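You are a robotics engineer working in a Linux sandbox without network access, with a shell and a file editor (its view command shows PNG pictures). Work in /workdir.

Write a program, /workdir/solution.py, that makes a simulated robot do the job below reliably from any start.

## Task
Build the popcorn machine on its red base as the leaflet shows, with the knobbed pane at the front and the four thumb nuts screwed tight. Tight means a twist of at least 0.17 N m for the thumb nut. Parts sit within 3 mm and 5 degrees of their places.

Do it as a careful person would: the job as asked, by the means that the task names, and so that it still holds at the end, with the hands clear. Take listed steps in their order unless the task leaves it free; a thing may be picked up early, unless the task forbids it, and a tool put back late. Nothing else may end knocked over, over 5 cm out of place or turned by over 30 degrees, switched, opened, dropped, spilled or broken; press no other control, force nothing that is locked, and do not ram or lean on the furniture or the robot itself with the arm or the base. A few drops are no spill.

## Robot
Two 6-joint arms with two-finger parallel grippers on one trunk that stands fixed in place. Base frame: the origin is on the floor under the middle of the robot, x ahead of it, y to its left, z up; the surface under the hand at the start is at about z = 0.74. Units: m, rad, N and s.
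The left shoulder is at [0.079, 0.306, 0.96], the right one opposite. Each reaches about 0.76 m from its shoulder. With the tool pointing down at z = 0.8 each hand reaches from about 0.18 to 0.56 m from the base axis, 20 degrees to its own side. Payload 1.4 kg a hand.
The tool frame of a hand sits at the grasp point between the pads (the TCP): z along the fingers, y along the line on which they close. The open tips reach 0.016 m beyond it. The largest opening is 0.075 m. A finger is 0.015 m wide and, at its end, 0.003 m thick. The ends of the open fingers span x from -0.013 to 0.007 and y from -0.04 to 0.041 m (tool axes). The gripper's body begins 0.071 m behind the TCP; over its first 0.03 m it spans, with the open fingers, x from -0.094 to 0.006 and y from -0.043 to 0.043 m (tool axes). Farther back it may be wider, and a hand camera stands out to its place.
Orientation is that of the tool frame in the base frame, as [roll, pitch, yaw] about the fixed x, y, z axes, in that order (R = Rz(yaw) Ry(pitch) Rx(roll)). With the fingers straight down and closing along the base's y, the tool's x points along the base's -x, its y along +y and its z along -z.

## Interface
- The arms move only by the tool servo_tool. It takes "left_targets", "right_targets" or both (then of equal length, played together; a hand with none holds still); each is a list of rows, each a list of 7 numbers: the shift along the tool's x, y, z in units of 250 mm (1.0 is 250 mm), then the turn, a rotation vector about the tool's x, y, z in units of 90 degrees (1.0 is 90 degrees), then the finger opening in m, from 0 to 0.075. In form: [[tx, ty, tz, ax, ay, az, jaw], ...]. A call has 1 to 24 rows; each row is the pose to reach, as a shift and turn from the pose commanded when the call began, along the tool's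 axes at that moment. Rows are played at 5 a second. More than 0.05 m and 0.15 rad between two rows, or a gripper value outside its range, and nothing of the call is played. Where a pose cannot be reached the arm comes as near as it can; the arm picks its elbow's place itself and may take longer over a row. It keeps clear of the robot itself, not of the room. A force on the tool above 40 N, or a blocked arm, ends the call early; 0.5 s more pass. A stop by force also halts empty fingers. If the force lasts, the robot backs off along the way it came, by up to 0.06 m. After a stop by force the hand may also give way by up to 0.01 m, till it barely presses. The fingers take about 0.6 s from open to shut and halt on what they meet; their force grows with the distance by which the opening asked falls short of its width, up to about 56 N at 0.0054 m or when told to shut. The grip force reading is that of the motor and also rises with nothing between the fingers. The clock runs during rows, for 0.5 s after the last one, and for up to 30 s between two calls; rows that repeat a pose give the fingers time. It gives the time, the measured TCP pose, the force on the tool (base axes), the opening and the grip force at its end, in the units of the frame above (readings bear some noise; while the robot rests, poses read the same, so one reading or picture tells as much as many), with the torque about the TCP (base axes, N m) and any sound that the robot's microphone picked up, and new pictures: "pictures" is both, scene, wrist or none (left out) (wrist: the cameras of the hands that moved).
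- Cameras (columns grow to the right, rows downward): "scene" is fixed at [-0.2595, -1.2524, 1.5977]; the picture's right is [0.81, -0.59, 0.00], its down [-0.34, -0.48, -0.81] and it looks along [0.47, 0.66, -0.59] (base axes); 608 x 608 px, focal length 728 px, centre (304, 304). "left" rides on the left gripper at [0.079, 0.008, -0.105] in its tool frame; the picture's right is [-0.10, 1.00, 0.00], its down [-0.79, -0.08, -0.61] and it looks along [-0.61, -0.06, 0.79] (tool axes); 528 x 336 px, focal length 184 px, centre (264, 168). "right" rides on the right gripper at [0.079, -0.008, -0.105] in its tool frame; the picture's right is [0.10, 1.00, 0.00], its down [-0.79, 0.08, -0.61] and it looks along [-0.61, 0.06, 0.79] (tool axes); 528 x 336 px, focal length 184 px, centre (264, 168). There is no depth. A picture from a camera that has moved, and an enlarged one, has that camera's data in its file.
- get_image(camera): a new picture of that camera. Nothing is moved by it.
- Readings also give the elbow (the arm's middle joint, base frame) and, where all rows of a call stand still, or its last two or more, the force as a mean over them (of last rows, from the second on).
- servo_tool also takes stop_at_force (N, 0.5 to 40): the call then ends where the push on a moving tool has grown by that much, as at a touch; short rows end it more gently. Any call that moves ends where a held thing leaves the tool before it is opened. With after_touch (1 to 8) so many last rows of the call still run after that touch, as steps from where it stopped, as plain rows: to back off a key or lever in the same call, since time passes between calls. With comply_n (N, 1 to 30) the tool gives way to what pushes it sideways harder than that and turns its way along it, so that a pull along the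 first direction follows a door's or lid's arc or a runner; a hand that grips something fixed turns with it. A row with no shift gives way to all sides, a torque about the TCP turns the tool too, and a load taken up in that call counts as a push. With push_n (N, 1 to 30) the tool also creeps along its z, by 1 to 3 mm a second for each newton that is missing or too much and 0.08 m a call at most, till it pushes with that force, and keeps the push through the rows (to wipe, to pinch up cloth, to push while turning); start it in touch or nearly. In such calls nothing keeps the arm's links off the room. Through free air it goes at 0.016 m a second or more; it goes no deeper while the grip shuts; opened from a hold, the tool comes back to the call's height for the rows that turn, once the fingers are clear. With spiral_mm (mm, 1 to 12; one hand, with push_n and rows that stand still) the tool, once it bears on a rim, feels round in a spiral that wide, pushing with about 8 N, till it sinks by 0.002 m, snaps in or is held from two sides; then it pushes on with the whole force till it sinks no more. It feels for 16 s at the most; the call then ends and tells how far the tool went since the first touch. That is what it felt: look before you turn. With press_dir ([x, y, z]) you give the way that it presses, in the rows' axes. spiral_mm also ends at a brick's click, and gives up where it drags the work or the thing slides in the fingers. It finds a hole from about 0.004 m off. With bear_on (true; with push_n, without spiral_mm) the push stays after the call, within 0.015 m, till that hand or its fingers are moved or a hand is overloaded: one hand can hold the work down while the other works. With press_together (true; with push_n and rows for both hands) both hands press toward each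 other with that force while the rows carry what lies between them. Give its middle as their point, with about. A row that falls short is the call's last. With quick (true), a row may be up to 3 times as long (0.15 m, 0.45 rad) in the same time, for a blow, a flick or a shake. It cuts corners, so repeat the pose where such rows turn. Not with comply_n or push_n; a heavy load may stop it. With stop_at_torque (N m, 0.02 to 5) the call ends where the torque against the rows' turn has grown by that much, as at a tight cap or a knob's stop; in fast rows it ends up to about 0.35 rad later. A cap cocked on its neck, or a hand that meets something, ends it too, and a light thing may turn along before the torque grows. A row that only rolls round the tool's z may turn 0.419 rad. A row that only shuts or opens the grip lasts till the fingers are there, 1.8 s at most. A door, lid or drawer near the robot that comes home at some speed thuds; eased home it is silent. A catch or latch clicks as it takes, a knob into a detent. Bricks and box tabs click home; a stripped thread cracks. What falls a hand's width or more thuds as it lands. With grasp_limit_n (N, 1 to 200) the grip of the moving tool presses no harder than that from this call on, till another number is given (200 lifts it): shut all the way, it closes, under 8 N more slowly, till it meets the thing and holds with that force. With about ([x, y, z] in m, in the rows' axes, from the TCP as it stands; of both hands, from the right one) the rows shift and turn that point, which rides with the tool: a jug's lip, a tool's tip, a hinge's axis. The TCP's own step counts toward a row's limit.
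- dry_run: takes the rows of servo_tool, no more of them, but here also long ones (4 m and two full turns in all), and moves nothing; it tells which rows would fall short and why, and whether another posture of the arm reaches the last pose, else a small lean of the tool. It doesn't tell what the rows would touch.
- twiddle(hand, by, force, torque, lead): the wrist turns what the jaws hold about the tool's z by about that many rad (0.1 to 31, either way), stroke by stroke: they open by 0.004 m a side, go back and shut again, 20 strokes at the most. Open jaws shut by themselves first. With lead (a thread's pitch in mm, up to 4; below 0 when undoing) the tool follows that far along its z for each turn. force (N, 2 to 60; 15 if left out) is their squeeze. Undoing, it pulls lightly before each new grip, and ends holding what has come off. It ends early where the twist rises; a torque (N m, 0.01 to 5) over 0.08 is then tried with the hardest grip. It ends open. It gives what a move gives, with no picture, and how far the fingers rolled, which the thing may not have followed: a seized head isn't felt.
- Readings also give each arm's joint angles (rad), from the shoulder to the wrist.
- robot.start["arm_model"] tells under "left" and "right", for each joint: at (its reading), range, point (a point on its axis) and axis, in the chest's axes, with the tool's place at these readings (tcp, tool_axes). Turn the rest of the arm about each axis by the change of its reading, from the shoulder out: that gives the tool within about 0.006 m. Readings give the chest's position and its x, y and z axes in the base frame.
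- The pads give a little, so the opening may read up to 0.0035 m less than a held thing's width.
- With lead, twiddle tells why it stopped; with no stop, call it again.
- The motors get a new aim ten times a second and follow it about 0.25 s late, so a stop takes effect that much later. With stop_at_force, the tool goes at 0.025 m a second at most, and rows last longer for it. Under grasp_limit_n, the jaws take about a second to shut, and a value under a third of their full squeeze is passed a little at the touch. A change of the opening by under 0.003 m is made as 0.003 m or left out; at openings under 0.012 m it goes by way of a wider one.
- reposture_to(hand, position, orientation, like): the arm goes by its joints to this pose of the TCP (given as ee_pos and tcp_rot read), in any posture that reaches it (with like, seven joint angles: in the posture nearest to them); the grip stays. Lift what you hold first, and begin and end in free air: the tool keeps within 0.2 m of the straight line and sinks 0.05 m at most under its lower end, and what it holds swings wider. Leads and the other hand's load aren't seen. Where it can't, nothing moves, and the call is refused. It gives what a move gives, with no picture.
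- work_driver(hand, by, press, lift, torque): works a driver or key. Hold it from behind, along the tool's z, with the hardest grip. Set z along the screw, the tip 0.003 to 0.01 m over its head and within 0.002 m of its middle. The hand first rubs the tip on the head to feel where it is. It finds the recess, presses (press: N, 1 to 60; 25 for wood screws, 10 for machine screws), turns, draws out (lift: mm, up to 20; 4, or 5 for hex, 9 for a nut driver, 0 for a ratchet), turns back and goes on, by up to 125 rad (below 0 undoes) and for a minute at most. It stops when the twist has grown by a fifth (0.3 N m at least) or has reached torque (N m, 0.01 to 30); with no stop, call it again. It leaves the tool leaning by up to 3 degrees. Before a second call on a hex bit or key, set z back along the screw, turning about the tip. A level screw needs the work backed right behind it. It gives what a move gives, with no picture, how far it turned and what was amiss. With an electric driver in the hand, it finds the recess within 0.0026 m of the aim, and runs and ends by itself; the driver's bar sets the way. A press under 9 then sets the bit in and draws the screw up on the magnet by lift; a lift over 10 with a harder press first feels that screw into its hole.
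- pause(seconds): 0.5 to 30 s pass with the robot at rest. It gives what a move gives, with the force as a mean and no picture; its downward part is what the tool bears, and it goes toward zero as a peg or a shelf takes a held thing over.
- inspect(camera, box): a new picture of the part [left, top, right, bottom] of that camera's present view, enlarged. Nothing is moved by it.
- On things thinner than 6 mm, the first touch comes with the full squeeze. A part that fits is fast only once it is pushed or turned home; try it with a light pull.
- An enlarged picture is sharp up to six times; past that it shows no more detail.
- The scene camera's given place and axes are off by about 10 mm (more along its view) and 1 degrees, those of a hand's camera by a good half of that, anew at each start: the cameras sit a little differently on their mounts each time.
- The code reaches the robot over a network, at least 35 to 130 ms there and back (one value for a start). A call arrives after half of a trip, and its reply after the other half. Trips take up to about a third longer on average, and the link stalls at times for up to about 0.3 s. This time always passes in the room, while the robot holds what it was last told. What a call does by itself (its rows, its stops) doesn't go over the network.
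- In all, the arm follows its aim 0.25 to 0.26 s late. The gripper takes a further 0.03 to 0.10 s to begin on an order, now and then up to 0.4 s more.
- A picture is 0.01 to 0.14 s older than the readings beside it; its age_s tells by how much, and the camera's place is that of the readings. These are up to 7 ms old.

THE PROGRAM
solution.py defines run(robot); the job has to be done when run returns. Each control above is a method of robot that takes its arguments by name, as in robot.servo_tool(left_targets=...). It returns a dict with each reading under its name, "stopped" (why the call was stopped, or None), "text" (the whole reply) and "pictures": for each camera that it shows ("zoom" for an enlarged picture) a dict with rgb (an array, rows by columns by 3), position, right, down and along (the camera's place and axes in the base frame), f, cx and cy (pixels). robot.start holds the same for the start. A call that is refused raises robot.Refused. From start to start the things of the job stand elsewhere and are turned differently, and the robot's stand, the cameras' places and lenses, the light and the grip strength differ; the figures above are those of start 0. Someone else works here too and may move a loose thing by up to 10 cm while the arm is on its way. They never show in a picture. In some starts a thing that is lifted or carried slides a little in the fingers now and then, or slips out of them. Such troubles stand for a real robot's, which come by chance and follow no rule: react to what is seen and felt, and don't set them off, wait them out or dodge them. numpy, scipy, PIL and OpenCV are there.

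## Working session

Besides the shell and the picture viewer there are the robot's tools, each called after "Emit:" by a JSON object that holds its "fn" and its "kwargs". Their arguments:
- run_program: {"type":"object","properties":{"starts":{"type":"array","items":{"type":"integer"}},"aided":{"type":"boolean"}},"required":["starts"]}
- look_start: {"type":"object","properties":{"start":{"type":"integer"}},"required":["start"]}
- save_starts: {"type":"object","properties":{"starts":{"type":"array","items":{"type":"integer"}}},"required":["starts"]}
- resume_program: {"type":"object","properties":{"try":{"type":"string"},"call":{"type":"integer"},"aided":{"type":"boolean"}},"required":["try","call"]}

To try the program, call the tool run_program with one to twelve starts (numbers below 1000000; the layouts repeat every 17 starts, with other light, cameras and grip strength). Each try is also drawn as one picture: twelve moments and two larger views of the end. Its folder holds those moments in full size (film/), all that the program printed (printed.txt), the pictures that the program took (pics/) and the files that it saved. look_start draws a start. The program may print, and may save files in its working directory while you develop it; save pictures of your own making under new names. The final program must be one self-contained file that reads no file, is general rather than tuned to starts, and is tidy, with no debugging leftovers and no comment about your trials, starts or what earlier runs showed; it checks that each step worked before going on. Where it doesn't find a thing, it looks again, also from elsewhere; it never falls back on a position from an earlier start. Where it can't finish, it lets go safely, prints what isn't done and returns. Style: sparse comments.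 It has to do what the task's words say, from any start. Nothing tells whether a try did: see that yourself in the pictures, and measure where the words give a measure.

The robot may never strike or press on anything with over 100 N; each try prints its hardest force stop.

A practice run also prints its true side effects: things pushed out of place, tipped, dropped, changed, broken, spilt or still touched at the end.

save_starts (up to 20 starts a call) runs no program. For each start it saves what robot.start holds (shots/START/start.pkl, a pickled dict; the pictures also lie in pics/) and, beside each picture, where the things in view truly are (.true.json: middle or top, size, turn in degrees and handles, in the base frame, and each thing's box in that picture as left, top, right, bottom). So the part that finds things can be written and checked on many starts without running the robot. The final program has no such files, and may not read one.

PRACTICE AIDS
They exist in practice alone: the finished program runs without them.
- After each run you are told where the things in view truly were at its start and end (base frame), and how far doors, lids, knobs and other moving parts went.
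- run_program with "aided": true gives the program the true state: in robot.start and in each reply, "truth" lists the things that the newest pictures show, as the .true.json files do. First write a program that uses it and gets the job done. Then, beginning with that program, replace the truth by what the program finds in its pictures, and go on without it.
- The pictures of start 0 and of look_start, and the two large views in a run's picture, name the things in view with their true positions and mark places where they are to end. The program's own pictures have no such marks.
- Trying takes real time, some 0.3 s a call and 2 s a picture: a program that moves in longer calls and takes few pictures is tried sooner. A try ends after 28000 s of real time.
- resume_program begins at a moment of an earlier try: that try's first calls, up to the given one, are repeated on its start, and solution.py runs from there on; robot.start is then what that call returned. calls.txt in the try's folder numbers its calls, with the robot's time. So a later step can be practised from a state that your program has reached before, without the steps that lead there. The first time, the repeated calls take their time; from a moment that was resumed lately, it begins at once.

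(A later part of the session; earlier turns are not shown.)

```bash
cd /workdir && cat src/76_moving.py
```

```text
# ---------------------------------------------------------------- bringing things within reach

TRAIL = 0.19
TUMBLERS = ('nut', 'cup')


def ball_gap(first, second):
    return (cdist(first[0], second[0]) - first[1][:, None] - second[1]).min()


@functools.cache
def hand_gaps(kind):
    """Least distance between the hands, for each pair of a left and a right grip on the same thing."""
    left, right = hand_balls(kind.opening, 1), hand_balls(kind.opening, -1)
    theirs = apply(kind.grips, right[:, :3]).reshape(-1, 3)
    return np.array([((cdist(mine, theirs) - left[:, 3:]).min(0).reshape(-1, len(right)) - right[:, 3]).min(1)
                     for mine in apply(kind.grips, left[:, :3])])


class Moving(Handling):
    """Chooses grips, passes parts from hand to hand and draws heavy things nearer."""

    drags = 0

    def brushed(self):
        """Loose things that the fingers may push aside to get at a fallen part, once gentler ways have failed."""
        return [nut for nut in self.named('nut') if not nut.fitted and self.doubt > 0.3]

    def take_costs(self, arm, thing, wanted=0.0):
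        """For each grip, the cost of taking the thing from where it is."""
        kind = thing.kind
        if isinstance(thing.carrier, Arm):
            apart = norm(diff(kind.grips, inv(thing.local)) * (1, 1, 1, 0.1, 0.1, 0.1), axis=1)
            return np.where((apart == apart.min()) & (arm is thing.carrier), 0, np.inf)
        runs = taking(thing.pose(), kind.grips)
        costs = self.effort(arm, runs) + kind.costs + self.random.uniform(0, self.doubt, len(runs))
        usable = np.isfinite(costs + wanted)
        costs[usable] += self.crowding(arm, runs[usable, :3], kind.opening, [thing] * (thing is self.base) + self.brushed() * int(thing.lies()))
        return costs

    def give_costs(self, thing, goals, depth, wanted=0.0):
        """For each grip, the cost of fitting the thing with the right hand, and the best of the goals."""
        kind = thing.kind
        runs = giving(self.base.pose() @ goals[:, None], kind.grips, depth)
        rough = self.effort(self.right, runs) + kind.costs
        costs = np.full(rough.shape, np.inf)
        best = cheapest(rough + wanted, 600)
        for k in set(best[0]):
            mine = best[1][best[0] == k]
            ghost, jaw = Thing(thing.name, thing.shape, goals[k], self.base), kind.width + 0.01
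            costs[k, mine] = rough[k, mine] + np.maximum(self.crowding(self.right, runs[k, mine, :2], jaw, [thing]),
                                                         self.crowding(self.right, runs[k, mine, 2:], jaw, [thing], [ghost]))
        return costs.min(0), goals[costs.argmin(0)]

    def fetch(self, thing, goals, depth, dislike=0.0):
        """Get the thing into the right hand, held so that it can be fitted; gives the goal to use."""
        kind, right = thing.kind, self.right
        if thing.lies() and thing.name in TUMBLERS:
            self.turn_over(thing)
            raise Lost(thing)
        for relays in range(3):
            take = self.take_costs(right, thing)
            give, goal = self.give_costs(thing, goals, depth, take + dislike)
            give = give + dislike
            cost, grips, meetings = (take + give).min(), [(take + give).argmin()], []
            log('direct', thing.name, cost.round(2))
            if cost > 1.6 + relays + self.doubt + 9 * (thing.carrier is self.base):
                ideal, ideal_goal = self.give_costs(thing, goals, depth, dislike)
                ideal = ideal + dislike
                plan = self.plan_passes(thing, take, ideal) if kind.passable else self.plan_relay(thing, ideal)
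                if not plan and thing.lies() and kind.falls:
                    plan = self.plan_relay(thing, np.where((kind.costs > 1) & (kind.grips[:, 2, 2] < -0.45), 0, np.inf), rest=kind.falls[0])
                if plan and plan[0] < cost + 0.6:
                    if not kind.passable:
                        self.relay(thing, *plan[1:])
                        continue
                    (cost, grips, meetings), goal = plan, ideal_goal
            if not np.isfinite(cost):
                break
            lift = depth + 0.02 if thing.carrier is self.base else LIFT
            self.pick(self.left if len(meetings) == 1 else right, thing, kind.grips[grips[0]], lift)
            for grip, meeting in zip(grips[1:], meetings):
                self.hand_over(thing, meeting, kind.grips[grip])
            return goal[grips[-1]]
        raise Trouble('the %s could not be brought within reach' % thing.name)

    def plan_passes(self, thing, take_right, give):
        """Cost, grips and meeting poses for getting a thing to the right hand by way of the left."""
        kind, arms = thing.kind, (self.left, self.right)
        x, y, z, yaw, roll = grid((0.33, 0.42), (-0.02, 0.07), (0.23, 0.3), degrees(0, 340, 20), (-PI / 2, 0, PI / 2))
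        meetings = pose(np.c_[x, y, self.table + z], turn(2, yaw) @ turn(0, roll)) @ up(-kind.level / 2)
        points = apply(meetings, thing.shape.hull)
        meetings = meetings[np.min([other.distance(points).min(1) for other in self.things if other is not thing], 0) > 0.035]
        left, right = (np.float32(self.effort(arm, taking(meetings[:, None], kind.grips)[..., (0, 2), :, :])) for arm in arms)
        gaps, take_left, checked = hand_gaps(kind), self.take_costs(self.left, thing), {}
        pairs = np.array([(column[:, None] + right).min(0) for column in left.T]) + kind.costs[:, None]
        pairs = 0.5 * pairs + np.where(gaps > 0.01, (0.006 + 0.02 * self.doubt) / gaps.clip(0.001), np.inf)

        def meet(i, j):
            for m in cheapest(left[:, i] + right[:, j], 25)[0]:
                angles = [arm.joints(run[:3])[0] for arm, run in zip(arms, taking(meetings[m], kind.grips[[i, j]]))]
                balls = [[arm.balls(q, kind.opening) for q in run] for arm, run in zip(arms, angles)]
                if (min(ball_gap(balls[0][a], balls[1][b]) for a, b in ((2, 2), (2, 1), (1, 2), (2, 0), (0, 2))) > 0.01
                        and min(self.clearance(arm, q, kind.opening, [thing], partner=False).min() for arm, q in zip(arms, angles)) > 0.025):
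                    return meetings[m]
            pairs[i, j] = np.inf

        for _ in range(60):
            second_hand = (pairs + take_right).min(1) + 0.5
            total = np.minimum(take_left, second_hand)[:, None] + pairs + give
            i, j = np.unravel_index(total.argmin(), total.shape)
            if not np.isfinite(total[i, j]):
                break
            steps = [(i, (pairs[i] + take_right).argmin())] * int(second_hand[i] < take_left[i]) + [(i, j)]
            checked.update({pair: meet(*pair) for pair in steps if pair not in checked})
            if all(checked[pair] is not None for pair in steps):
                log('pass', total[i, j].round(2), [(round(gaps[p] * 1000), checked[p][:3, 3] * 1000, kind.grips[p[0]][:3, 3] * 1000, kind.grips[p[0]][:3, 2], kind.grips[p[1]][:3, 3] * 1000, kind.grips[p[1]][:3, 2]) for p in steps])
                return total[i, j], [pair[1] for pair in steps[:-1]] + [i, j], [checked[pair] for pair in steps]
        return None

    def hand_over(self, thing, meeting, grip):
        giver = thing.carrier
        taker = self.other(giver)
        self.travel(giver, giver.joints(meeting @ inv(thing.local))[0])
        giver.reach(meeting @ inv(thing.local), 0.005)
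        self.grasp(taker, thing, grip)
        self.let_go(giver)
        self.rest(giver)

    def free_places(self, thing, radius, keep_off=()):
        """Places on the table, near the right arm, with room for a thing; and the room to spare."""
        draw = self.random.uniform
        points = np.c_[draw(self.table_edge + radius + 0.01, 0.62, 6000), draw(-0.7, 0.15, 6000), [self.table + 0.01] * 6000]
        room = np.min([other.distance(points) for other in (*self.things, *keep_off) if other is not thing], 0) - radius
        (free,) = cheapest(np.where(room > 0.014, draw(size=6000), np.inf), 1500)
        return points[free] - 0.01 * Z, room[free]

    def turn_over(self, thing):
        """Pinch a toppled part across its axis, tip it toward upright as far as the hand can, and let it settle."""
        kind, T, draw, plans = thing.kind, thing.pose(), self.random, []
        pinch = apply(T, (kind.level - 0.005) * Z)
        takes = tool(pinch, *grid(degrees(0, 355, 5), np.radians((-28, -20, -10, 0, 10, 20, 35, 40, 44)))) @ up(-0.0115)
        grips = inv(thing.local)[None] if isinstance(thing.carrier, Arm) else inv(T) @ takes[abs(takes[:, :3, 1] @ T[:3, 2]) < 0.1 + 0.2 * self.doubt]
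        places, room = self.free_places(thing, 0.02)
        for arm in [thing.carrier] if isinstance(thing.carrier, Arm) else (self.right, self.left):
            runs = taking(T, grips)
            take = np.zeros(1) if arm.held is thing else self.effort(arm, runs)
            usable = np.isfinite(take) & (arm.held is not thing)
            take[usable] += 0.1 * self.crowding(arm, runs[usable, :3], kind.opening, self.brushed())
            k = draw.choice(np.argsort(take)[:max(np.isfinite(take).sum(), 1)], 20000)
            at = draw.integers(len(places), size=len(k))
            ends = tool(places[at], draw.uniform(-PI, PI, len(k)), draw.choice((-0.66, -0.6, -0.4, 0.6, 0.76, 0.82), len(k)))
            ends = ends @ inv(grips[k])
            ends = up(self.table + 0.004 - apply(ends, thing.shape.hull)[..., 2].min(1)) @ ends
            costs = take[k] + 9 * np.arccos(ends[:, 2, 2]).clip(0.45) + 0.07 / room[at] + self.effort(arm, taking(ends, grips[k])[:, ::2])
            plans += [(costs[j] + 0.1 * self.crowding(arm, taking(ends[j], grips[k[j]])[None], kind.opening, [thing])[0], arm, grips[k[j]], ends[j])
                      for j in cheapest(costs, 150)[0]]
        cost, *plan = min(plans, key=lambda plan: plan[0], default=[np.inf])
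        if cost == np.inf:
            raise Lost(thing)
        log('turn over', plan[0].name, round(cost, 2), *np.degrees(np.arccos([T[2, 2], plan[2][2, 2], -(T @ plan[1])[2, 2], -(plan[2] @ plan[1])[2, 2]])).round(), plan[2][:3, 3] * 1000)
        self.relay(thing, *plan)
        thing.dropped = True

    def plan_relay(self, thing, give, keep_off=(), rest=np.eye(4)):
        """Cost, arm, grip and free place for setting a thing down where the right hand can take it well."""
        kind, draw, plans = thing.kind, self.random.uniform, []
        places, room = self.free_places(thing, norm(apply(rest, thing.shape.hull)[:, :2], axis=1).max(), keep_off)
        spots = upright(places, draw(-PI, PI, len(places))) @ rest
        (seconds,) = cheapest(give + draw(0, 0.15, len(give)), 24)
        onward = (self.effort(self.right, taking(spots[:, None], kind.grips[seconds])[..., 2:, :, :]) + give[seconds]).min(1, initial=np.inf)
        spots, rough = spots[np.isfinite(onward)], (onward + 0.01 / room.clip(0, 0.05))[np.isfinite(onward)]
        for arm in (self.right, self.left):
            take = self.take_costs(arm, thing)
            (firsts,) = cheapest(take + draw(0, 0.15, len(take)), 16)
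            runs = taking(spots[:, None], kind.grips[firsts])
            costs = self.effort(arm, runs[..., ::2, :, :]) + take[firsts] + rough[:, None]
            for s, k in zip(*cheapest(costs, 60)):
                plans.append((costs[s, k] + self.crowding(arm, runs[s, k:k + 1], kind.opening, [thing])[0], arm, kind.grips[firsts[k]], spots[s]))
        for cost, arm, grip, spot in sorted(plans, key=lambda plan: plan[0])[:30]:
            runs, ghost = taking(spot, kind.grips[seconds]), Thing(thing.name, thing.shape, spot)
            if np.isfinite(cost + (self.effort(self.right, runs) + self.crowding(self.right, runs[:, :3], kind.opening, [thing], [ghost, *keep_off])).min()):
                log('relay', thing.name, arm.name, cost.round(2), spot[:3, 3] * 1000, grip[:3, 3] * 1000, grip[:3, 2])
                return cost, arm, grip, spot
        return None

    def relay(self, thing, arm, grip, spot):
        self.pick(arm, thing, grip)
        self.set_down(arm, spot)

    def keep_in_reach(self, thing, goal, depth):
        """Move a part early if the frame, once it stands, would bar the way to it."""
        kind, frame = thing.kind, Thing('frame', Shape().block(184, 154, 0, 150), np.eye(4), self.base)
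        runs = taking(thing.pose(), kind.grips)
        if min((self.effort(arm, runs) + self.crowding(arm, runs, kind.opening, [thing], [frame])).min() for arm in (self.left, self.right)) > 0.5:
            ways = [*self.lane()[::2], *(pane.pose()[:2, 3] for pane in self.things if pane.kind and pane.kind.passable)]
            ways = [Thing('way', Shape().drum(160, 0, 160, 11), pose((*at, self.table))) for at in ways]
            plan = self.plan_relay(thing, self.give_costs(thing, turned(goal, thing.shape.period), depth)[0], [frame, *ways])
            if plan:
                self.relay(thing, *plan[1:])

    def misplacement(self, T):
        """How far a pose of the base is from those at which the right arm can do all the work; under 1 will do."""
        offset = T[..., :2, 3] - shoulder(-1)[:2]
        askew = abs(wrap(yaw_of(T) - np.arctan2(offset[..., 1], offset[..., 0])))
        lane = norm(T[..., None, :2, 3] - self.lane(), axis=-1).min(-1, initial=1)
        return np.max([abs(abs(askew - PI / 2) - PI / 4) / 0.2, 0.75 * (askew < PI / 2), abs(norm(offset, axis=-1) - 0.345) / 0.05,
                       (self.table_edge + 0.115 - T[..., 0, 3]) / 0.045, (0.21 - lane) / 0.04], 0)

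    def lane(self):
        """Places that the right arm has to pass to take panes that the left cannot reach."""
        points = np.zeros((0, 2))
        for thing in self.things:
            if thing.kind and thing.kind.passable and thing.carrier is None:
                runs = taking(thing.pose(), thing.kind.grips)
                if self.effort(self.left, runs).min() > 1:
                    wrist = apply(runs[self.effort(self.right, runs).argmin(), 0], -TIP)
                    points = np.r_[points, np.linspace(shoulder(-1), wrist, 20)[:, :2]]
        return points

    def plan_drag(self, count=4000, steps=24):
        """A grip on the base, and the poses through which it trails behind the hand."""
        base, arm, draw = self.base, self.right, self.random.uniform
        riders = [thing for thing in self.things if thing is base or thing.carrier is base]
        take = self.take_costs(arm, base)
        if not np.isfinite(take).any():
            raise Trouble('the base is out of reach')
        chosen = self.random.choice(cheapest(take, 12)[0], count)
        grips = base.kind.grips[chosen]
        hitch = grips[:, :3, 3] * (1, 1, 0)
        length, swing = draw(0.03, 0.45, count), np.linspace(draw(-1.7, 1.7, count), draw(-1.7, 1.7, count), steps).T
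        yaw = yaw_of(base.pose()) + np.c_[0 * length, np.cumsum(np.sin(swing), 1) * length[:, None] / steps / TRAIL]
        way = yaw[:, :-1] + np.arctan2(hitch[:, 1], hitch[:, 0])[:, None] + swing
        walked = np.cumsum(np.dstack([np.cos(way), np.sin(way), 0 * way]), 1) * length[:, None, None] / steps
        hand = apply(base.pose(), hitch)[:, None] + np.concatenate([0 * walked[:, :1], walked], 1)
        paths = upright(hand, yaw) @ pose(-hitch)[:, None]
        costs = 1.5 * self.misplacement(paths[:, -1]).clip(0.25) + length + 0.2 * (swing ** 2).mean(1) + 0.5 * take[chosen]
        (best,) = cheapest(costs, 150)
        paths, grips, costs = paths[best], grips[best], costs[best]
        costs += 0.5 * self.effort(arm, paths[:, ::3] @ grips[:, None]) + 20 * (self.table_edge + 0.07 - paths[..., 0, 3].min(1)).clip(0)
        loose = [thing for thing in self.things if thing.name in ('nut', 'cup', 'stirrer', 'lid') and thing not in riders]
        gaps = {thing: self.footprint_gap(paths, thing) for thing in self.things if thing not in riders}
        for thing, gap in gaps.items():
            touch = min(0.004, self.footprint_gap(paths[:1, :1], thing)[0] - 0.001)
            costs += 0.25 * (gap < 0.025) if thing in loose else (0.025 - gap).clip(0) * 30 + 3 * (gap < touch)
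        (best,) = cheapest(costs, 25)
        runs = paths[best, ::4] @ grips[best, None]
        lead = pose(0.05 * unit((runs[:, -1] - runs[:, -2])[:, :3, 3])) @ runs[:, -1]
        costs = costs[best] + 0.5 * self.crowding(arm, runs, 0.008, riders + loose)
        costs += np.minimum(self.crowding(arm, lead[:, None], 0.008, self.things), 0.6)
        if not np.isfinite(costs).any():
            raise Trouble('no way was found to draw the base nearer')
        k = best[costs.argmin()]
        log('drag plan', costs.min().round(2), paths[k, -1][:3, 3] * 1000, self.misplacement(paths[k, -1]), [(t.name, (g[k] * 1000).round()) for t, g in gaps.items() if g[k] < 0.03])
        return grips[k], paths[k], [thing for thing in loose if gaps[thing][k] < 0.025]

    def footprint_gap(self, paths, thing):
        """For each path of the base, how near it comes to the thing, seen from above."""
        points = np.unique((thing.points()[::6, :2] / 0.004).round(), axis=0) * 0.004
        local = abs(apply(inv(paths[:, ::2]), np.c_[points, 0 * points[:, 0]])[..., :2]) - (0.098, 0.089)
        return (norm(local.clip(0), axis=-1) + local.max(-1).clip(None, 0)).min((1, 2))

    def drag(self, grip, path):
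        """Pinch the wall of a socket, take part of the weight and draw the base along."""
        arm, base, at = self.right, self.base, 0.012 * Z
        self.grasp(arm, base, grip)
        tools = up(0.002) @ path @ inv(path[0]) @ arm.pose()
        along = np.r_[0, np.cumsum(norm(np.diff(tools[:, :3, 3], axis=0), axis=1))]
        pull, done = np.zeros(3), 0
        for stroke in range(int(along[-1] / 0.015) + 8):
            done += norm(tools[done:done + 12, :2, 3] - arm.pose()[:2, 3], axis=1).argmin()
            twist = diff(arm.pose(), tools[done])[5]
            log('drag', done, pull, (diff(arm.pose(), tools[done]) * 1000), arm.gap)
            if along[-1] - along[done] < 0.004 or abs(twist) > 0.2 or arm.gap < 0.004:
                break
            pull = arm.force(at) * (1, 1, 0)
            pull = pull * min(1, 17 / (norm(pull) + 1e-6)) + Z * min(4 + 3 * stroke, 9)
            ahead = np.searchsorted(along, along[done] + 0.022).clip(0, len(along) - 1)
            if not arm.steer(between(tools[done], tools[ahead], 5), pull, at):
                break
        arm.steer([arm.pose()] * 4, pull * np.linspace(0.75, 0, 4)[:, None], at)
        T = base.pose()
        self.let_go(arm)
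        base.put(upright((*T[:2, 3], path[0, 2, 3]), yaw_of(T)))

    def bring_base(self):
        while self.misplacement(self.base.pose()) > 1 + 0.04 * self.drags:
            if self.drags > 15:
                raise Trouble('the base could not be drawn nearer')
            self.drags += 1
            grip, path, in_the_way = self.plan_drag()
            for thing in in_the_way:
                plan = self.plan_relay(thing, thing.kind.costs, [Thing('way', Shape().block(230, 210, -50, 0), T) for T in path[::4]])
                if plan:
                    self.relay(thing, *plan[1:])
            self.drag(grip, path)
            self.view(self.right, self.base, self.base.points(), 0.26)
            if not self.look(self.right, self.base, 4 * NUDGED):
                raise Lost(self.base)
            log('base', self.base.pose()[:3, 3] * 1000, self.misplacement(self.base.pose()), diff(self.base.pose(), path[-1]) * 1000)
```

```bash
cd /workdir && cat dev/t87.py; cat dev/fake.py; cat final.py; ls runs | tail -30; df -h /workdir /tmp | head
```

```text
exec(open('/workdir/dev/fake.py').read())
np.set_printoptions(precision=1,suppress=True,linewidth=220)
def seen(*a): pass
ims=[]
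for run,ks,true in(('040_start205',(22,24,27,23,28),(471,-368,756,11)),('040_start212',(26,28,30,27,29),(342,-369,757,13)),('040_start211',(75,80,83,86,89,76,78,81),(578,-551,775,18))):
    cps=sorted(glob.glob('/workdir/runs/%s/cp_trouble_*'%run))
    for k in ks:
        name,T,prior,score,views=loadfit(run,k);n=int(glob.glob('/workdir/runs/%s/fits/*_%d.pkl'%(run,k))[0].split('/')[-1][:4])
        job=fakejob(next(c for c in cps if int(c[-8:-4])>n));th=job.named(name[:-2])[0];th.put(prior);t0=time.time()
        tt=job.touching(th);f=job.match(views,prior,NUDGED+PERCHED,job.perches(th) if tt else ())
        print(run,k,[t.name for t in tt],'%.2f'%score,f and ('%.2f'%f[1],apply(f[0],th.shape.hull[:,2].max()/2*Z)*1000-true[:3],np.degrees(np.arccos(f[0][2,2])).round(),true[3]),'%.1fs'%(time.time()-t0))
        ims.append(cv2.resize(draw(views[0],f[0] if f else prior)[::-1,::-1,::-1],(320,204)))
cv2.imwrite('/workdir/tmp/x.png',np.vstack([np.hstack(ims[i:i+6]) for i in range(0,18,6)]))
exec(open('/workdir/dev/load.py').read())
import time,types
def log(*a): pass
def fakejob(path='/workdir/runs/013_start7/cp_learn.pkl',cls=None):
    n,things,arms,rest,start=pickle.load(open(path,'rb'));robot=types.SimpleNamespace(start=start);job=(cls or Job)(robot);vars(job).update(rest)
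    for d in things:
        t=Thing(d['name'],None,None);vars(t).update(d);job.things.append(t)
        if d['shape'] is None: t.kind=KINDS[t.name];t.shape=t.kind.shape
        else: t.kind=None;t.shape=Shape();vars(t.shape).update(d['shape'])
    def deref(c): return c and(getattr(job,c[1]) if c[0]=='arm' else job.things[c[1]])
    for t in job.things: t.carrier=deref(t.carrier)
    for k,d in arms.items(): a=getattr(job,k);vars(a).update(d);a.held=deref(a.held)
    job.base=job.named('base')[0];return job
from lay import layout
NAMES={'popcorn machine base':'base','steel pan':'pan','heater ring':'heater','popping pot':'pot','brass stirrer':'stirrer','popping pot lid':'lid','corner post':'post','serving pane':'knobbed pane','machine roof':'roof','popcorn sign':'sign','kernel cup':'cup','thumb nut':'nut'}
def fakeworld(k):
    job=fakejob();job.things=[];job.table=.74
    for a in(job.left,job.right): a.offset=a.offset*0;a.shift=np.zeros(3)
    for t in layout(k):
        n=NAMES.get(t['name'],t['name']);c=t['centre'];yaw=np.radians(t['yaw'])
        if n=='sign':
            R=upright((c[0],c[1],.74),yaw)
            for (name,rack,_,slots),T in zip(RACKS,(R,upright((c[0]+.1,c[1]+.155,.74),yaw))):
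                job.things.append(Thing(name,rack,T))
                for kind,at in slots: job.add(kind,T@pose(np.array(at)*MM))
            job.table_edge=c[0]-.138
        elif n in KINDS and 'pane' not in n and n!='post': job.add(n,upright((c[0],c[1],.74+KINDS[n].floor+.002*(n=='roof')),yaw))
    job.base=job.named('base')[0];return job
def loadfit(run,k):
    f=sorted(glob.glob('/workdir/runs/%s*/fits/*_%s.pkl'%(run,k)))[0];d=pickle.load(open(f,'rb'));name,T,prior,score,pics=d[:5];views=[]
    shape=KINDS[name[:-2]].shape if name[:-2] in KINDS else KINDS['base'].shape
    for rgb,fo,c,PT,tl,jaw,grey,sc in pics:
        p=Picture.__new__(Picture);p.rgb,p.f,p.centre,p.T,p.tool,p.jaw=rgb,fo,c,PT,tl,jaw;p.size=np.array(rgb.shape[1::-1]);p.smooth=cv2.GaussianBlur(rgb.astype(np.float32),(0,0),.7);p.arm=types.SimpleNamespace(grey=grey)
        scr=[]
        for so,op,ST,g in sc:
            s=Shape();s.solids,s.opaque=so,op;scr.append((s,ST,g))
        views.append((shape,p,scr))
    return name,T,prior,score,views
"""Builds the tidy program from src/: python final.py [out]"""
import ast,glob,re,sys,py_compile
out=sys.argv[1] if len(sys.argv)>1 else '/workdir/solution.py'
text=''.join(open(f).read() for f in sorted(glob.glob('/workdir/src/*.py')))
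lines=text.split('\n');drop=set()
for node in ast.walk(ast.parse(text)):
    for field in('body','orelse','finalbody'):
        block=getattr(node,field,None)
        if not isinstance(block,list): continue
        dev=[s for s in block if isinstance(s,ast.Expr) and isinstance(s.value,ast.Call) and getattr(s.value.func,'id','') in('log','seen','shot','probe')]
        assert not dev or len(dev)<len(block),lines[dev[0].lineno-1]
        for s in dev: drop|=set(range(s.lineno-1,s.end_lineno))
text='\n'.join(l for k,l in enumerate(lines) if k not in drop)
text=re.sub(r'\n+(# -{20,} [^\n]*)\n+',r'\n\n\n\1\n\n',text)
text=re.sub(r'\n{4,}','\n\n\n',text).rstrip('\n')+'\n'
open(out,'w').write(text);py_compile.compile(out,doraise=True)
tree=ast.parse(text)
names=[n.id for n in ast.walk(tree) if isinstance(n,ast.Name) and isinstance(n.ctx,ast.Load)]+[n.attr for n in ast.walk(tree) if isinstance(n,ast.Attribute) and isinstance(n.ctx,ast.Load)]
print('lines',text.count('\n'),'longest',max(map(len,text.split('\n'))))
print('dev names',[n for n in('log','seen','shot','probe','Spy','where_from','truth','open') if re.search(r'(?<![\w.])%s[(.]'%n,text)])
print('unused defs',[n.name for n in ast.walk(tree) if isinstance(n,(ast.FunctionDef,ast.ClassDef)) and n.name not in names and n.name not in('run','__init__')])
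top=[t for s in tree.body if isinstance(s,ast.Assign) for x in s.targets for t in ast.walk(x) if isinstance(t,ast.Name)]
print('unused globals',[t.id for t in top if t.id not in names])
print('unused attributes',sorted({n.attr for n in ast.walk(tree) if isinstance(n,ast.Attribute) and isinstance(n.ctx,ast.Store) and n.attr not in names}))
for f in ast.walk(tree):
    if isinstance(f,ast.FunctionDef):
        ns=[n for n in ast.walk(f) if isinstance(n,ast.Name)];used={n.id for n in ns if isinstance(n.ctx,ast.Load)}
        idle=({n.id for n in ns if isinstance(n.ctx,ast.Store)}|{a.arg for a in f.args.args})-used-{'_','self'}
        if idle: print('unused in',f.name,idle)
036_start60
036_start61
036_start64
036_start66
036_start68
036_start70
037_start100
037_start101
037_start102
037_start103
037_start104
037_start105
037_start106
037_start107
037_start108
037_start109
037_start110
037_start111
040_start101
040_start203
040_start204
040_start205
040_start206
040_start207
040_start208
040_start209
040_start210
040_start211
040_start212
040_start213
Filesystem      Size  Used Avail Use% Mounted on
/dev/vda        252G  5.2G   77G   7% /
/dev/vda        252G  5.2G   77G   7% /
```

```bash
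cd /workdir && grep -n -A12 "^def cup_shape\|^def nut_shape\|^def heater_shape\|^def lid_shape\|^def stirrer_shape" src/20_shapes.py; cat src/50_world.py; ls runs/040_start212 runs/040_start212/fits | head -80; cat dev/mix.sh; ls dev
```

```text
133:def heater_shape(d=50, h=22, hole=23, coil=52):
134-    shape = Shape().drum(d, 0, d, h).outline(coil, 4, coil, 18).ring(d, h).ring(hole, h).ring(d, 0)
135-    return shape.paint('black', circle(37, h))
136-
137-
138-def pot_shape(d=88, h=48, inner=82, hole=9, floor=3):
139-    shape = Shape().ring(d, h).ring(inner, h).ring(hole, floor).drum(d, 0, d, floor).outline(d, 5, d, h)
140-    return shape.tube(d, 3, 0, h).paint('steel', circle(50, floor)).paint('steel', circle(d, 30))
141-
142-
143:def stirrer_shape(d=18, h=34, bore=9):
144-    shape = Shape(2 * PI / 3).cone(d, 0, d, h).ring(d, h).ring(bore, h).paint('gold', circle(13.5, h, 6))
145-    blade = Shape().box(27, 3, 1, 8, (22.5, 0)).paint('gold', grid((15, 23, 31), [0], [8]).T)
146-    for k in range(3):
147-        shape.add(blade, upright((0, 0, 0), k * 2 * PI / 3))
148-    return shape.paint('gold', circle(d, 18, 6))
149-
150-
151:def lid_shape(d=92, rim=7, knob=21.5, neck=14, h=31):
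152-    shape = Shape().ring(d, rim).drum(d, rim - 2, d, rim).drum(d, rim, knob, neck).cone(knob, neck, knob, h - 2).ring(knob, neck).ring(18, h)
153-    return shape.paint('black', circle(9, h, 6)).paint('black', circle(knob, 22, 6)).paint('steel', circle(70, rim + 3))
154-
155-
156-def roof_shape(a=202, b=172, t=8, hole=8):
157-    shape = Shape(2 * PI).block(a, b, 0, t).ring(42, t, (0, 36))
158-    for z, i in itertools.product((0, t), (-1, 1)):
159-        shape.path([(i * a / 2, 9 - b / 2, z), (i * a / 2, b / 2 - 9, z)])
160-        shape.path([(9 - a / 2, i * b / 2, z), (a / 2 - 9, i * b / 2, z)])
161-    for at in SOCKETS:
162-        shape.ring(hole, t, at)
163-    shape.box(118, 16, t, 28, (0, -10)).rect(111, 5, 28, (0, -10)).paint('gold', grid((-45, -15, 15, 45), (-15, -5), [28]).T)
--
204:def nut_shape(d=24.6, z0=4, z1=14.3, collar=17.1, hole=6.4, h=17.8):
205-    shape = Shape().cone(d, z0, d, z1).ring(d, z0).ring(d, z1).cone(collar, 0, collar, z0).ring(collar, 0).ring(hole, 0)
206-    shape.paint('gold', circle(12, 0, 6))
207-    return shape.drum(d, z1, 10, h - 0.5).paint('gold', circle(14, h - 1, 6)).paint('gold', circle(d, 9))
208-
209-
210:def cup_shape(d=40.5, h=42, inner=36, flange=53.2, f0=18.3, f1=21):
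211-    shape = Shape().cone(d - 1, f1, d, h).ring(d, h).ring(inner, h).cone(flange, f0, flange, f1).ring(flange, f0).ring(flange, f1)
212-    return shape.drum(d - 3, 0, d - 1, f0).paint('cream', circle(38, h)).paint('cream', circle(d, 32))
213-
214-
215-def pane_rack():
216-    return Shape(2 * PI).box(165, 232, 0, 27, (0, 97))
217-
218-
219-def post_rack():
220-    return Shape(PI).box(44, 230, 0, 26)
221-
222-
# ---------------------------------------------------------------- things and free paths

class Thing:
    """A part, whose pose is kept relative to what carries it: the table, a hand or the base."""

    def __init__(self, name, shape, T, carrier=None):
        self.name, self.shape, self.carrier, self.local = name, shape, carrier, T
        self.kind, self.grip, self.goal, self.home = None, None, T, T
        self.fitted = self.dropped = False
        self.turns = 0.0

    def pose(self):
        return self.local if self.carrier is None else self.carrier.pose() @ self.local

    def put(self, T, carrier=None):
        self.carrier, self.local = carrier, T if carrier is None else inv(carrier.pose()) @ T

    def lies(self):
        return (self.home if isinstance(self.carrier, Arm) else self.pose())[2, 2] < 0.6

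    def foot(self):
        return self.shape.hull[self.shape.hull[:, 2] < 0.006]

    def points(self, margin=0.0):
        return (apply(self.pose(), self.shape.hull)[:, None] + np.r_[np.eye(3), -np.eye(3)] * margin).reshape(-1, 3)

    def distance(self, points, T=None, within=0.1):
        local = apply(inv(self.pose() if T is None else T), points.reshape(-1, 3))
        hull = self.shape.hull
        out = norm(np.maximum(np.maximum(hull.min(0) - local, local - hull.max(0)), 0), axis=1)
        near = out < within
        out[near] = np.maximum(self.shape.distance(local[near]), np.where(out[near] > 0, out[near], -1))
        return out.reshape(points.shape[:-1])


BODY = [Thing('crossbar', Shape().block(310, 860, 760, 852), np.eye(4)), Thing('mast', Shape().drum(70, 852, 70, 1600, (-40, 0)), np.eye(4))]
BODY += [Thing('shoulder', Shape().drum(110, 852, 110, 1010, (60, 300 * side)), np.eye(4)) for side in (-1, 1)]


class World:
    """Both arms and all known things; plans free paths among them."""

    def __init__(self, robot):
        self.left, self.right = Arm(robot, 'left'), Arm(robot, 'right')
        self.table, self.things, self.mates, self.doubt = 0.74, [], [], 0.0
        self.random = np.random.default_rng(0)

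    def other(self, arm):
        return self.left if arm is self.right else self.right

    def clearance(self, arm, q, jaw, skip=(), load=None, partner=True, extra=()):
        """Least distance from the arm, and from a load (thing, pose in the tool), to everything else."""
        q = np.atleast_2d(q)
        centres, radii = arm.balls(q, jaw)
        own = np.arange(len(radii)) >= len(radii) - len(ARM_BALLS)
        if load:
            points = apply(arm.pose(q) @ load[1], load[0].shape.hull)
            centres = np.concatenate([centres, points], 1)
            radii, own = np.r_[radii, np.zeros(points.shape[1])], np.r_[own, np.zeros(points.shape[1], bool)]
            skip = (*skip, load[0])
        least = (centres[..., 2] - radii).min(1) - self.table
        for part in BODY:
            least = np.minimum(least, (part.distance(centres[:, ~own]) - (radii + 0.012 * (radii != CAMERA * MM))[~own]).min(1))
        for thing in (*self.things, *extra):
            if thing not in skip:
                least = np.minimum(least, (thing.distance(centres) - radii).min(1))
        return np.minimum(least, self.apart(arm, centres, radii + 0.018 * own, self.other(arm).q) - 0.005) if partner else least

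    def apart(self, arm, centres, radii, q):
        """How far sets of spheres are from the other arm at these joint angles."""
        other, least = self.other(arm), np.full(len(centres), 0.15)
        theirs, sizes = other.balls(q, other.gap)
        sizes[-len(ARM_BALLS):] += 0.018
        near = norm(centres[:, ::4, None] - theirs[::4], axis=-1).min((1, 2)) < 0.3
        least[near] = (norm(centres[near, :, None] - theirs, axis=-1) - radii[:, None] - sizes).min((1, 2), initial=1)
        return least

    def route(self, arm, goal, margin=0.025):
        """Joint waypoints to the goal through free air, by growing a tree from either end."""
        load, jaw, draw = arm.held and (arm.held, arm.held.local), max(arm.gap, arm.jaw), self.random
        ends = np.array([arm.q, goal])
        at_ends = self.clearance(arm, ends, jaw, load=load)

        def span(a, b):
            return norm((a - b) * (0.45, 0.4, 0.35, 0.22, 0.18, 0.13), axis=-1)

        def advance(a, b):
            """The share of the way from a to b that is free."""
            shares = np.linspace(0, 1, 3 + int(span(a, b) / 0.012))
            for stride in (4, 1):
                q = a + shares[::stride, None] * (b - a)
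                need = np.minimum(margin, (at_ends - 0.002 + 6 * margin * span(q[:, None], ends)).min(1))
                blocked = np.flatnonzero(self.clearance(arm, q, jaw, load=load) < need)
                shares = shares[:max(blocked[0] * stride - 1, 1)] if len(blocked) else shares
            return shares[-1]

        def grow(tree, target):
            path = min(tree, key=lambda path: span(path[-1], target))
            share = advance(path[-1], target)
            if share == 1 or share * span(path[-1], target) > 0.02:
                tree.append(path + [path[-1] + share * (target - path[-1])])
            return share == 1

        trees = [[arm.q]], [[goal]]
        if advance(*ends) == 1:
            return [goal]
        for k in range(160):
            mine, scatter = trees[k % 2], min(0.1 + k / 120, 0.6)
            if k % 4 < 2:
                lift, back = ((0, 0.05), (0.06, 0), (0.04, 0.04), (0.12, 0), (0, 0.1), (0.12, 0.05))[k // 4 % 6]
                T = arm.pose(mine[draw.integers(len(mine))][-1])
                target = arm.joints(pose(lift * Z) @ T @ pose(-back * Z))[0]
            else:
                target = arm.q + draw.random() * (goal - arm.q) + scatter * draw.normal((0, -1, 0, -1, 0, 0))
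            grow(mine, target.clip(np.maximum(LOW + 0.06, (-9, -9, 0.5, -9, -9, -9)), HIGH - 0.06))
            if grow(trees[1 - k % 2], mine[-1][-1]):
                rest, path = trees[0][-1] + trees[1][-1][-2::-1], []
                while len(rest) > 1:
                    rest = next((rest[j:] for j in range(len(rest) - 1, 1, -1) if advance(rest[0], rest[j]) == 1), rest[1:])
                    path.append(rest[0])
                return path
        if margin > 0.008:
            return self.route(arm, goal, margin / 2)
        raise Trouble('no free way for the %s arm' % arm.name)

    def travel(self, arm, goal):
        if not arm.glide(self.route(arm, goal), 0.7 if arm.held else 1.0):
            raise Trouble('the %s arm was stopped on its way' % arm.name)

    def screens(self, arm, *things):
        """What may hide these things from the arm's camera, apart from its own hand."""
        out = [(other.shape, other.pose(), 0.001) for other in self.things if other not in things and len(other.shape.lines)]
        return out + [(hand_solids(self.other(arm).gap), self.other(arm).pose(), 0.003)]

    def views(self, shape, pictures, *things):
        return [(shape, picture, hand_screen(picture, 0.0015) + self.screens(picture.arm, *things)) for picture in pictures]


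runs/040_start212:
after_0.jpg
after_1.jpg
after_10.jpg
after_11.jpg
after_12.jpg
after_13.jpg
after_14.jpg
after_15.jpg
after_16.jpg
after_17.jpg
after_18.jpg
after_19.jpg
after_2.jpg
after_3.jpg
after_4.jpg
after_5.jpg
after_6.jpg
after_7.jpg
after_8.jpg
after_9.jpg
calls.txt
cp_0.pkl
cp_1.pkl
cp_10.pkl
cp_11.pkl
cp_12.pkl
cp_13.pkl
cp_14.pkl
cp_15.pkl
cp_16.pkl
cp_17.pkl
cp_18.pkl
cp_19.pkl
cp_2.pkl
cp_3.pkl
cp_4.pkl
cp_5.pkl
cp_6.pkl
cp_7.pkl
cp_8.pkl
cp_9.pkl
cp_drag.pkl
cp_learn.pkl
cp_trouble_0182.pkl
cp_trouble_0210.pkl
cp_trouble_0230.pkl
cp_trouble_0250.pkl
cp_trouble_0278.pkl
cp_trouble_0298.pkl
cp_trouble_0318.pkl
cp_trouble_0338.pkl
cp_trouble_0358.pkl
cp_trouble_0386.pkl
cp_trouble_0414.pkl
cp_trouble_0434.pkl
cp_trouble_0972.pkl
cp_trouble_0988.pkl
cp_trouble_1808.pkl
cp_trouble_1834.pkl
cp_trouble_1851.pkl
cp_trouble_1868.pkl
cp_trouble_1885.pkl
cp_trouble_1902.pkl
cp_trouble_1919.pkl
cp_trouble_1944.pkl
cp_trouble_1961.pkl
cp_trouble_1986.pkl
cp_trouble_2003.pkl
cp_trouble_2028.pkl
fell_179.jpg
fell_1805.jpg
film
film.png
fits
log.txt
lost_1812.png
lost_1819.png
lost_1838.png
lost_1855.png
#!/bin/bash
# dev/mix.sh 'LIMIT=..;MODES={};PAIR=()'
cd /workdir; cp dev/w_mix.py dev/_w.py; echo "$1" >> dev/_w.py; ./build.sh _w.py
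__pycache__
_w.py
data.py
e1.py
e2.py
ed.py
fake.py
go.sh
harness.py
kin.py
lay.py
lg.sh
load.py
m.py
mix.sh
p.py
pshapes.py
replay.py
sim.py
sum.sh
sv.py
t1.py
t10.py
t11.py
t12.py
t13.py
t14.py
t2.py
t20.py
t21.py
t22.py
t23.py
t24.py
t25.py
t26.py
t27.py
t28.py
t29.py
t3.py
t30.py
t31.py
t32.py
t33.py
t34.py
t35.py
t36.py
t37.py
t38.py
t39.py
t4.py
t40.py
t41.py
t42.py
t43.py
t44.py
t45.py
t5.py
t6.py
t7.py
t70.py
t8.py
t80.py
t81.py
t82.py
t83.py
t84.py
t85.py
t86.py
t87.py
t9.py
util.py
var.sh
variants.py
vis.py
w.sh
w_a.py
w_collect.py
w_drag.py
w_dry.py
w_five.py
w_full.py
w_learn.py
w_mix.py
w_pos.py
```

```bash
cd /workdir && cat dev/harness.py 2>/dev/null | head -150; cat build.sh; cat dev/sum.sh
```

```text
# ================================================================ development harness (not part of the program)
import pickle,os,time,sys,traceback
np.set_printoptions(precision=1,suppress=True,linewidth=220)
_log=open('log.txt','w',buffering=1)
def log(*a): print('[%d]'%Spy.n,*a,file=_log)
T0=time.time()
class Spy:
    n=0
    def __init__(s,r): s.r=r;s.start=r.start;s.Refused=r.Refused;s.last=r.start
    def __getattr__(s,name):
        def call(**kw):
            Spy.n+=1
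            if time.time()-T0>LIMIT*60: raise TimeoutError('wall limit')
            try: out=getattr(s.r,name)(**kw)
            except s.Refused as e: log('REFUSED',name,e);raise
            odd={k:v for k,v in out.items() if v is not None and not k.startswith(('left_','right_','chest')) and 'joints allow' not in k and 'it has an f' not in k+str(v) and k not in('text','time','pictures','truth') and k not in('camera','stops so far','taken') and not k.startswith('stopped in')}
            if odd: log('  !',name,str(odd)[:300])
            if 'right_ee_pos' in out: s.last=out
            return out
        return call
os.makedirs('fits',exist_ok=True);FITS=dict(on=True,k=0)
def seen(views,T,prior,score):
    import types;thing=types.SimpleNamespace(name=next((n for n,k in KINDS.items() if k.shape is views[0][0]),'frame')+'/'+views[0][1].arm.name[0])
    FITS['k']+=1;name='%04d_%d'%(Spy.n,FITS['k']);ims=[]
    log('   fit',name,thing.name,'%.2f'%score,'%.2f'%colour_match(views[0],T),diff(T,prior)*1000)
    if not FITS['on']: return
    for shape,p,screens in views:
        im=p.rgb.copy()
        for u,v in edge_points(shape,T,p,screens,6)[1]: cv2.circle(im,(int(u*16),int(v*16)),9,(0,255,255),-1,cv2.LINE_AA,4)
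        ims.append(im[::-1,::-1,::-1])
    cv2.imwrite('fits/%s.jpg'%name,np.hstack(ims))
    pickle.dump((thing.name,T,prior,score,[(p.rgb,p.f,p.centre,p.T,p.tool,p.jaw,p.arm.grey,[(s.solids,s.opaque,T,g) for s,T,g in sc]) for _,p,sc in views]),open('fits/%s.pkl'%name,'wb'))
def save(job,tag):
    def ref(c): return None if c is None else ('arm',c.name) if isinstance(c,Arm) else ('thing',job.things.index(c))
    things=[dict({k:v for k,v in vars(t).items() if k not in('shape','kind','carrier')},carrier=ref(t.carrier),shape=None if t.kind else vars(t.shape)) for t in job.things]
    arms={a.name:dict({k:v for k,v in vars(a).items() if k not in('robot','held')},held=ref(a.held)) for a in(job.left,job.right)}
    rest={k:v for k,v in vars(job).items() if k not in('things','left','right','body','base','robot','mates')}
    pickle.dump((Spy.n,things,arms,rest,job.left.robot.start),open('cp_%s.pkl'%tag,'wb'));log('CHECKPOINT',tag,'time %.0f'%job.left.robot.last['time'])
def restore(cls,robot,path):
    n,things,arms,rest,start=pickle.load(open(path,'rb'));Spy.n=n;robot.start=start;job=cls(robot);vars(job).update(rest)
    for d in things:
        t=Thing(d['name'],None,None);vars(t).update(d);job.things.append(t)
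        if d['shape'] is None: t.kind=KINDS[t.name];t.shape=t.kind.shape
        else: t.kind=None;t.shape=Shape();vars(t.shape).update(d['shape'])
    def deref(c): return c and(getattr(job,c[1]) if c[0]=='arm' else job.things[c[1]])
    for t in job.things: t.carrier=deref(t.carrier)
    for k,d in arms.items(): a=getattr(job,k);vars(a).update(d);a.held=deref(a.held)
    job.base=job.named('base')[0];return job
TN={'popcorn machine base':'base','steel pan':'pan','heater ring':'heater','popping pot':'pot','brass stirrer':'stirrer','popping pot lid':'lid','corner post':'post','serving pane':'knobbed pane','machine roof':'roof','popcorn sign':'sign','kernel cup':'cup','thumb nut':'nut'}
def truth(robot,cameras=('scene',),raw=False):
    out=[]
    for c in cameras: out+=robot.get_image(camera=c).get('truth') or []
    if raw: log(out)
    return out
def shot(name,*pics): cv2.imwrite(name+'.png',np.hstack([p.rgb[::-1,::-1,::-1] for p in pics]))
def guarded(path,body):
    def run(robot):
        robot=Spy(robot);job=restore(Job,robot,'/workdir/runs/'+path) if path else Job(robot)
        try: body(job,robot)
        except Exception: log(traceback.format_exc())
    return run
def scene(robot,name):
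    r=robot.get_image(camera='scene');cv2.imwrite('%s.jpg'%name,r['pictures']['scene']['rgb'][...,::-1]);return r.get('truth') or []
def where_from(job):
    tb=traceback.extract_tb(sys.exc_info()[2]);scene(job.left.robot,'trouble_%04d'%Spy.n);save(job,'trouble_%04d'%Spy.n)
    return '>'.join(f.name for f in tb)+':%d'%tb[-1].lineno
_rec=open('sends.pkl','wb');_send=Arm.send
def send(s,aims,jaw=None,**o):
    a0,q0=s.aim,s.q
    try: return _send(s,aims,jaw,**o)
    finally:
        f=sys._getframe(1);pickle.dump((Spy.n,s.side,[x.f_code.co_name for x in(f,f.f_back,f.f_back.f_back)],a0,q0,np.float32(aims),s.q,s.sag,s.held and s.held.name,s.in_step),_rec);_rec.flush()
Arm.send=send
#!/bin/bash
# ./build.sh [wrapper.py] : concatenates src (and the development harness and a wrapper) into solution.py
cd /workdir; cat src/*.py > solution.py
if [ -n "$1" ]; then cat dev/harness.py dev/$1 >> solution.py; fi
python -m py_compile solution.py && wc -l < solution.py
#!/bin/bash
# dev/sum.sh RUN [width] : troubles of each start
for d in /workdir/runs/$1*; do [ -f $d/log.txt ] || continue
echo "== $(basename $d) $(grep -a ' END ' $d/log.txt | cut -c1-60) refused $(grep -ac REFUSED $d/log.txt)"
awk '/\] STEP /{s=$3} /\] TROUBLE|GAVE UP|Traceback|Error|TEST |turns .*False/{print "  s" s, $0}' $d/log.txt | sed 's/persist>//;s/install>//' | cut -c1-${2:-140}
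done
```

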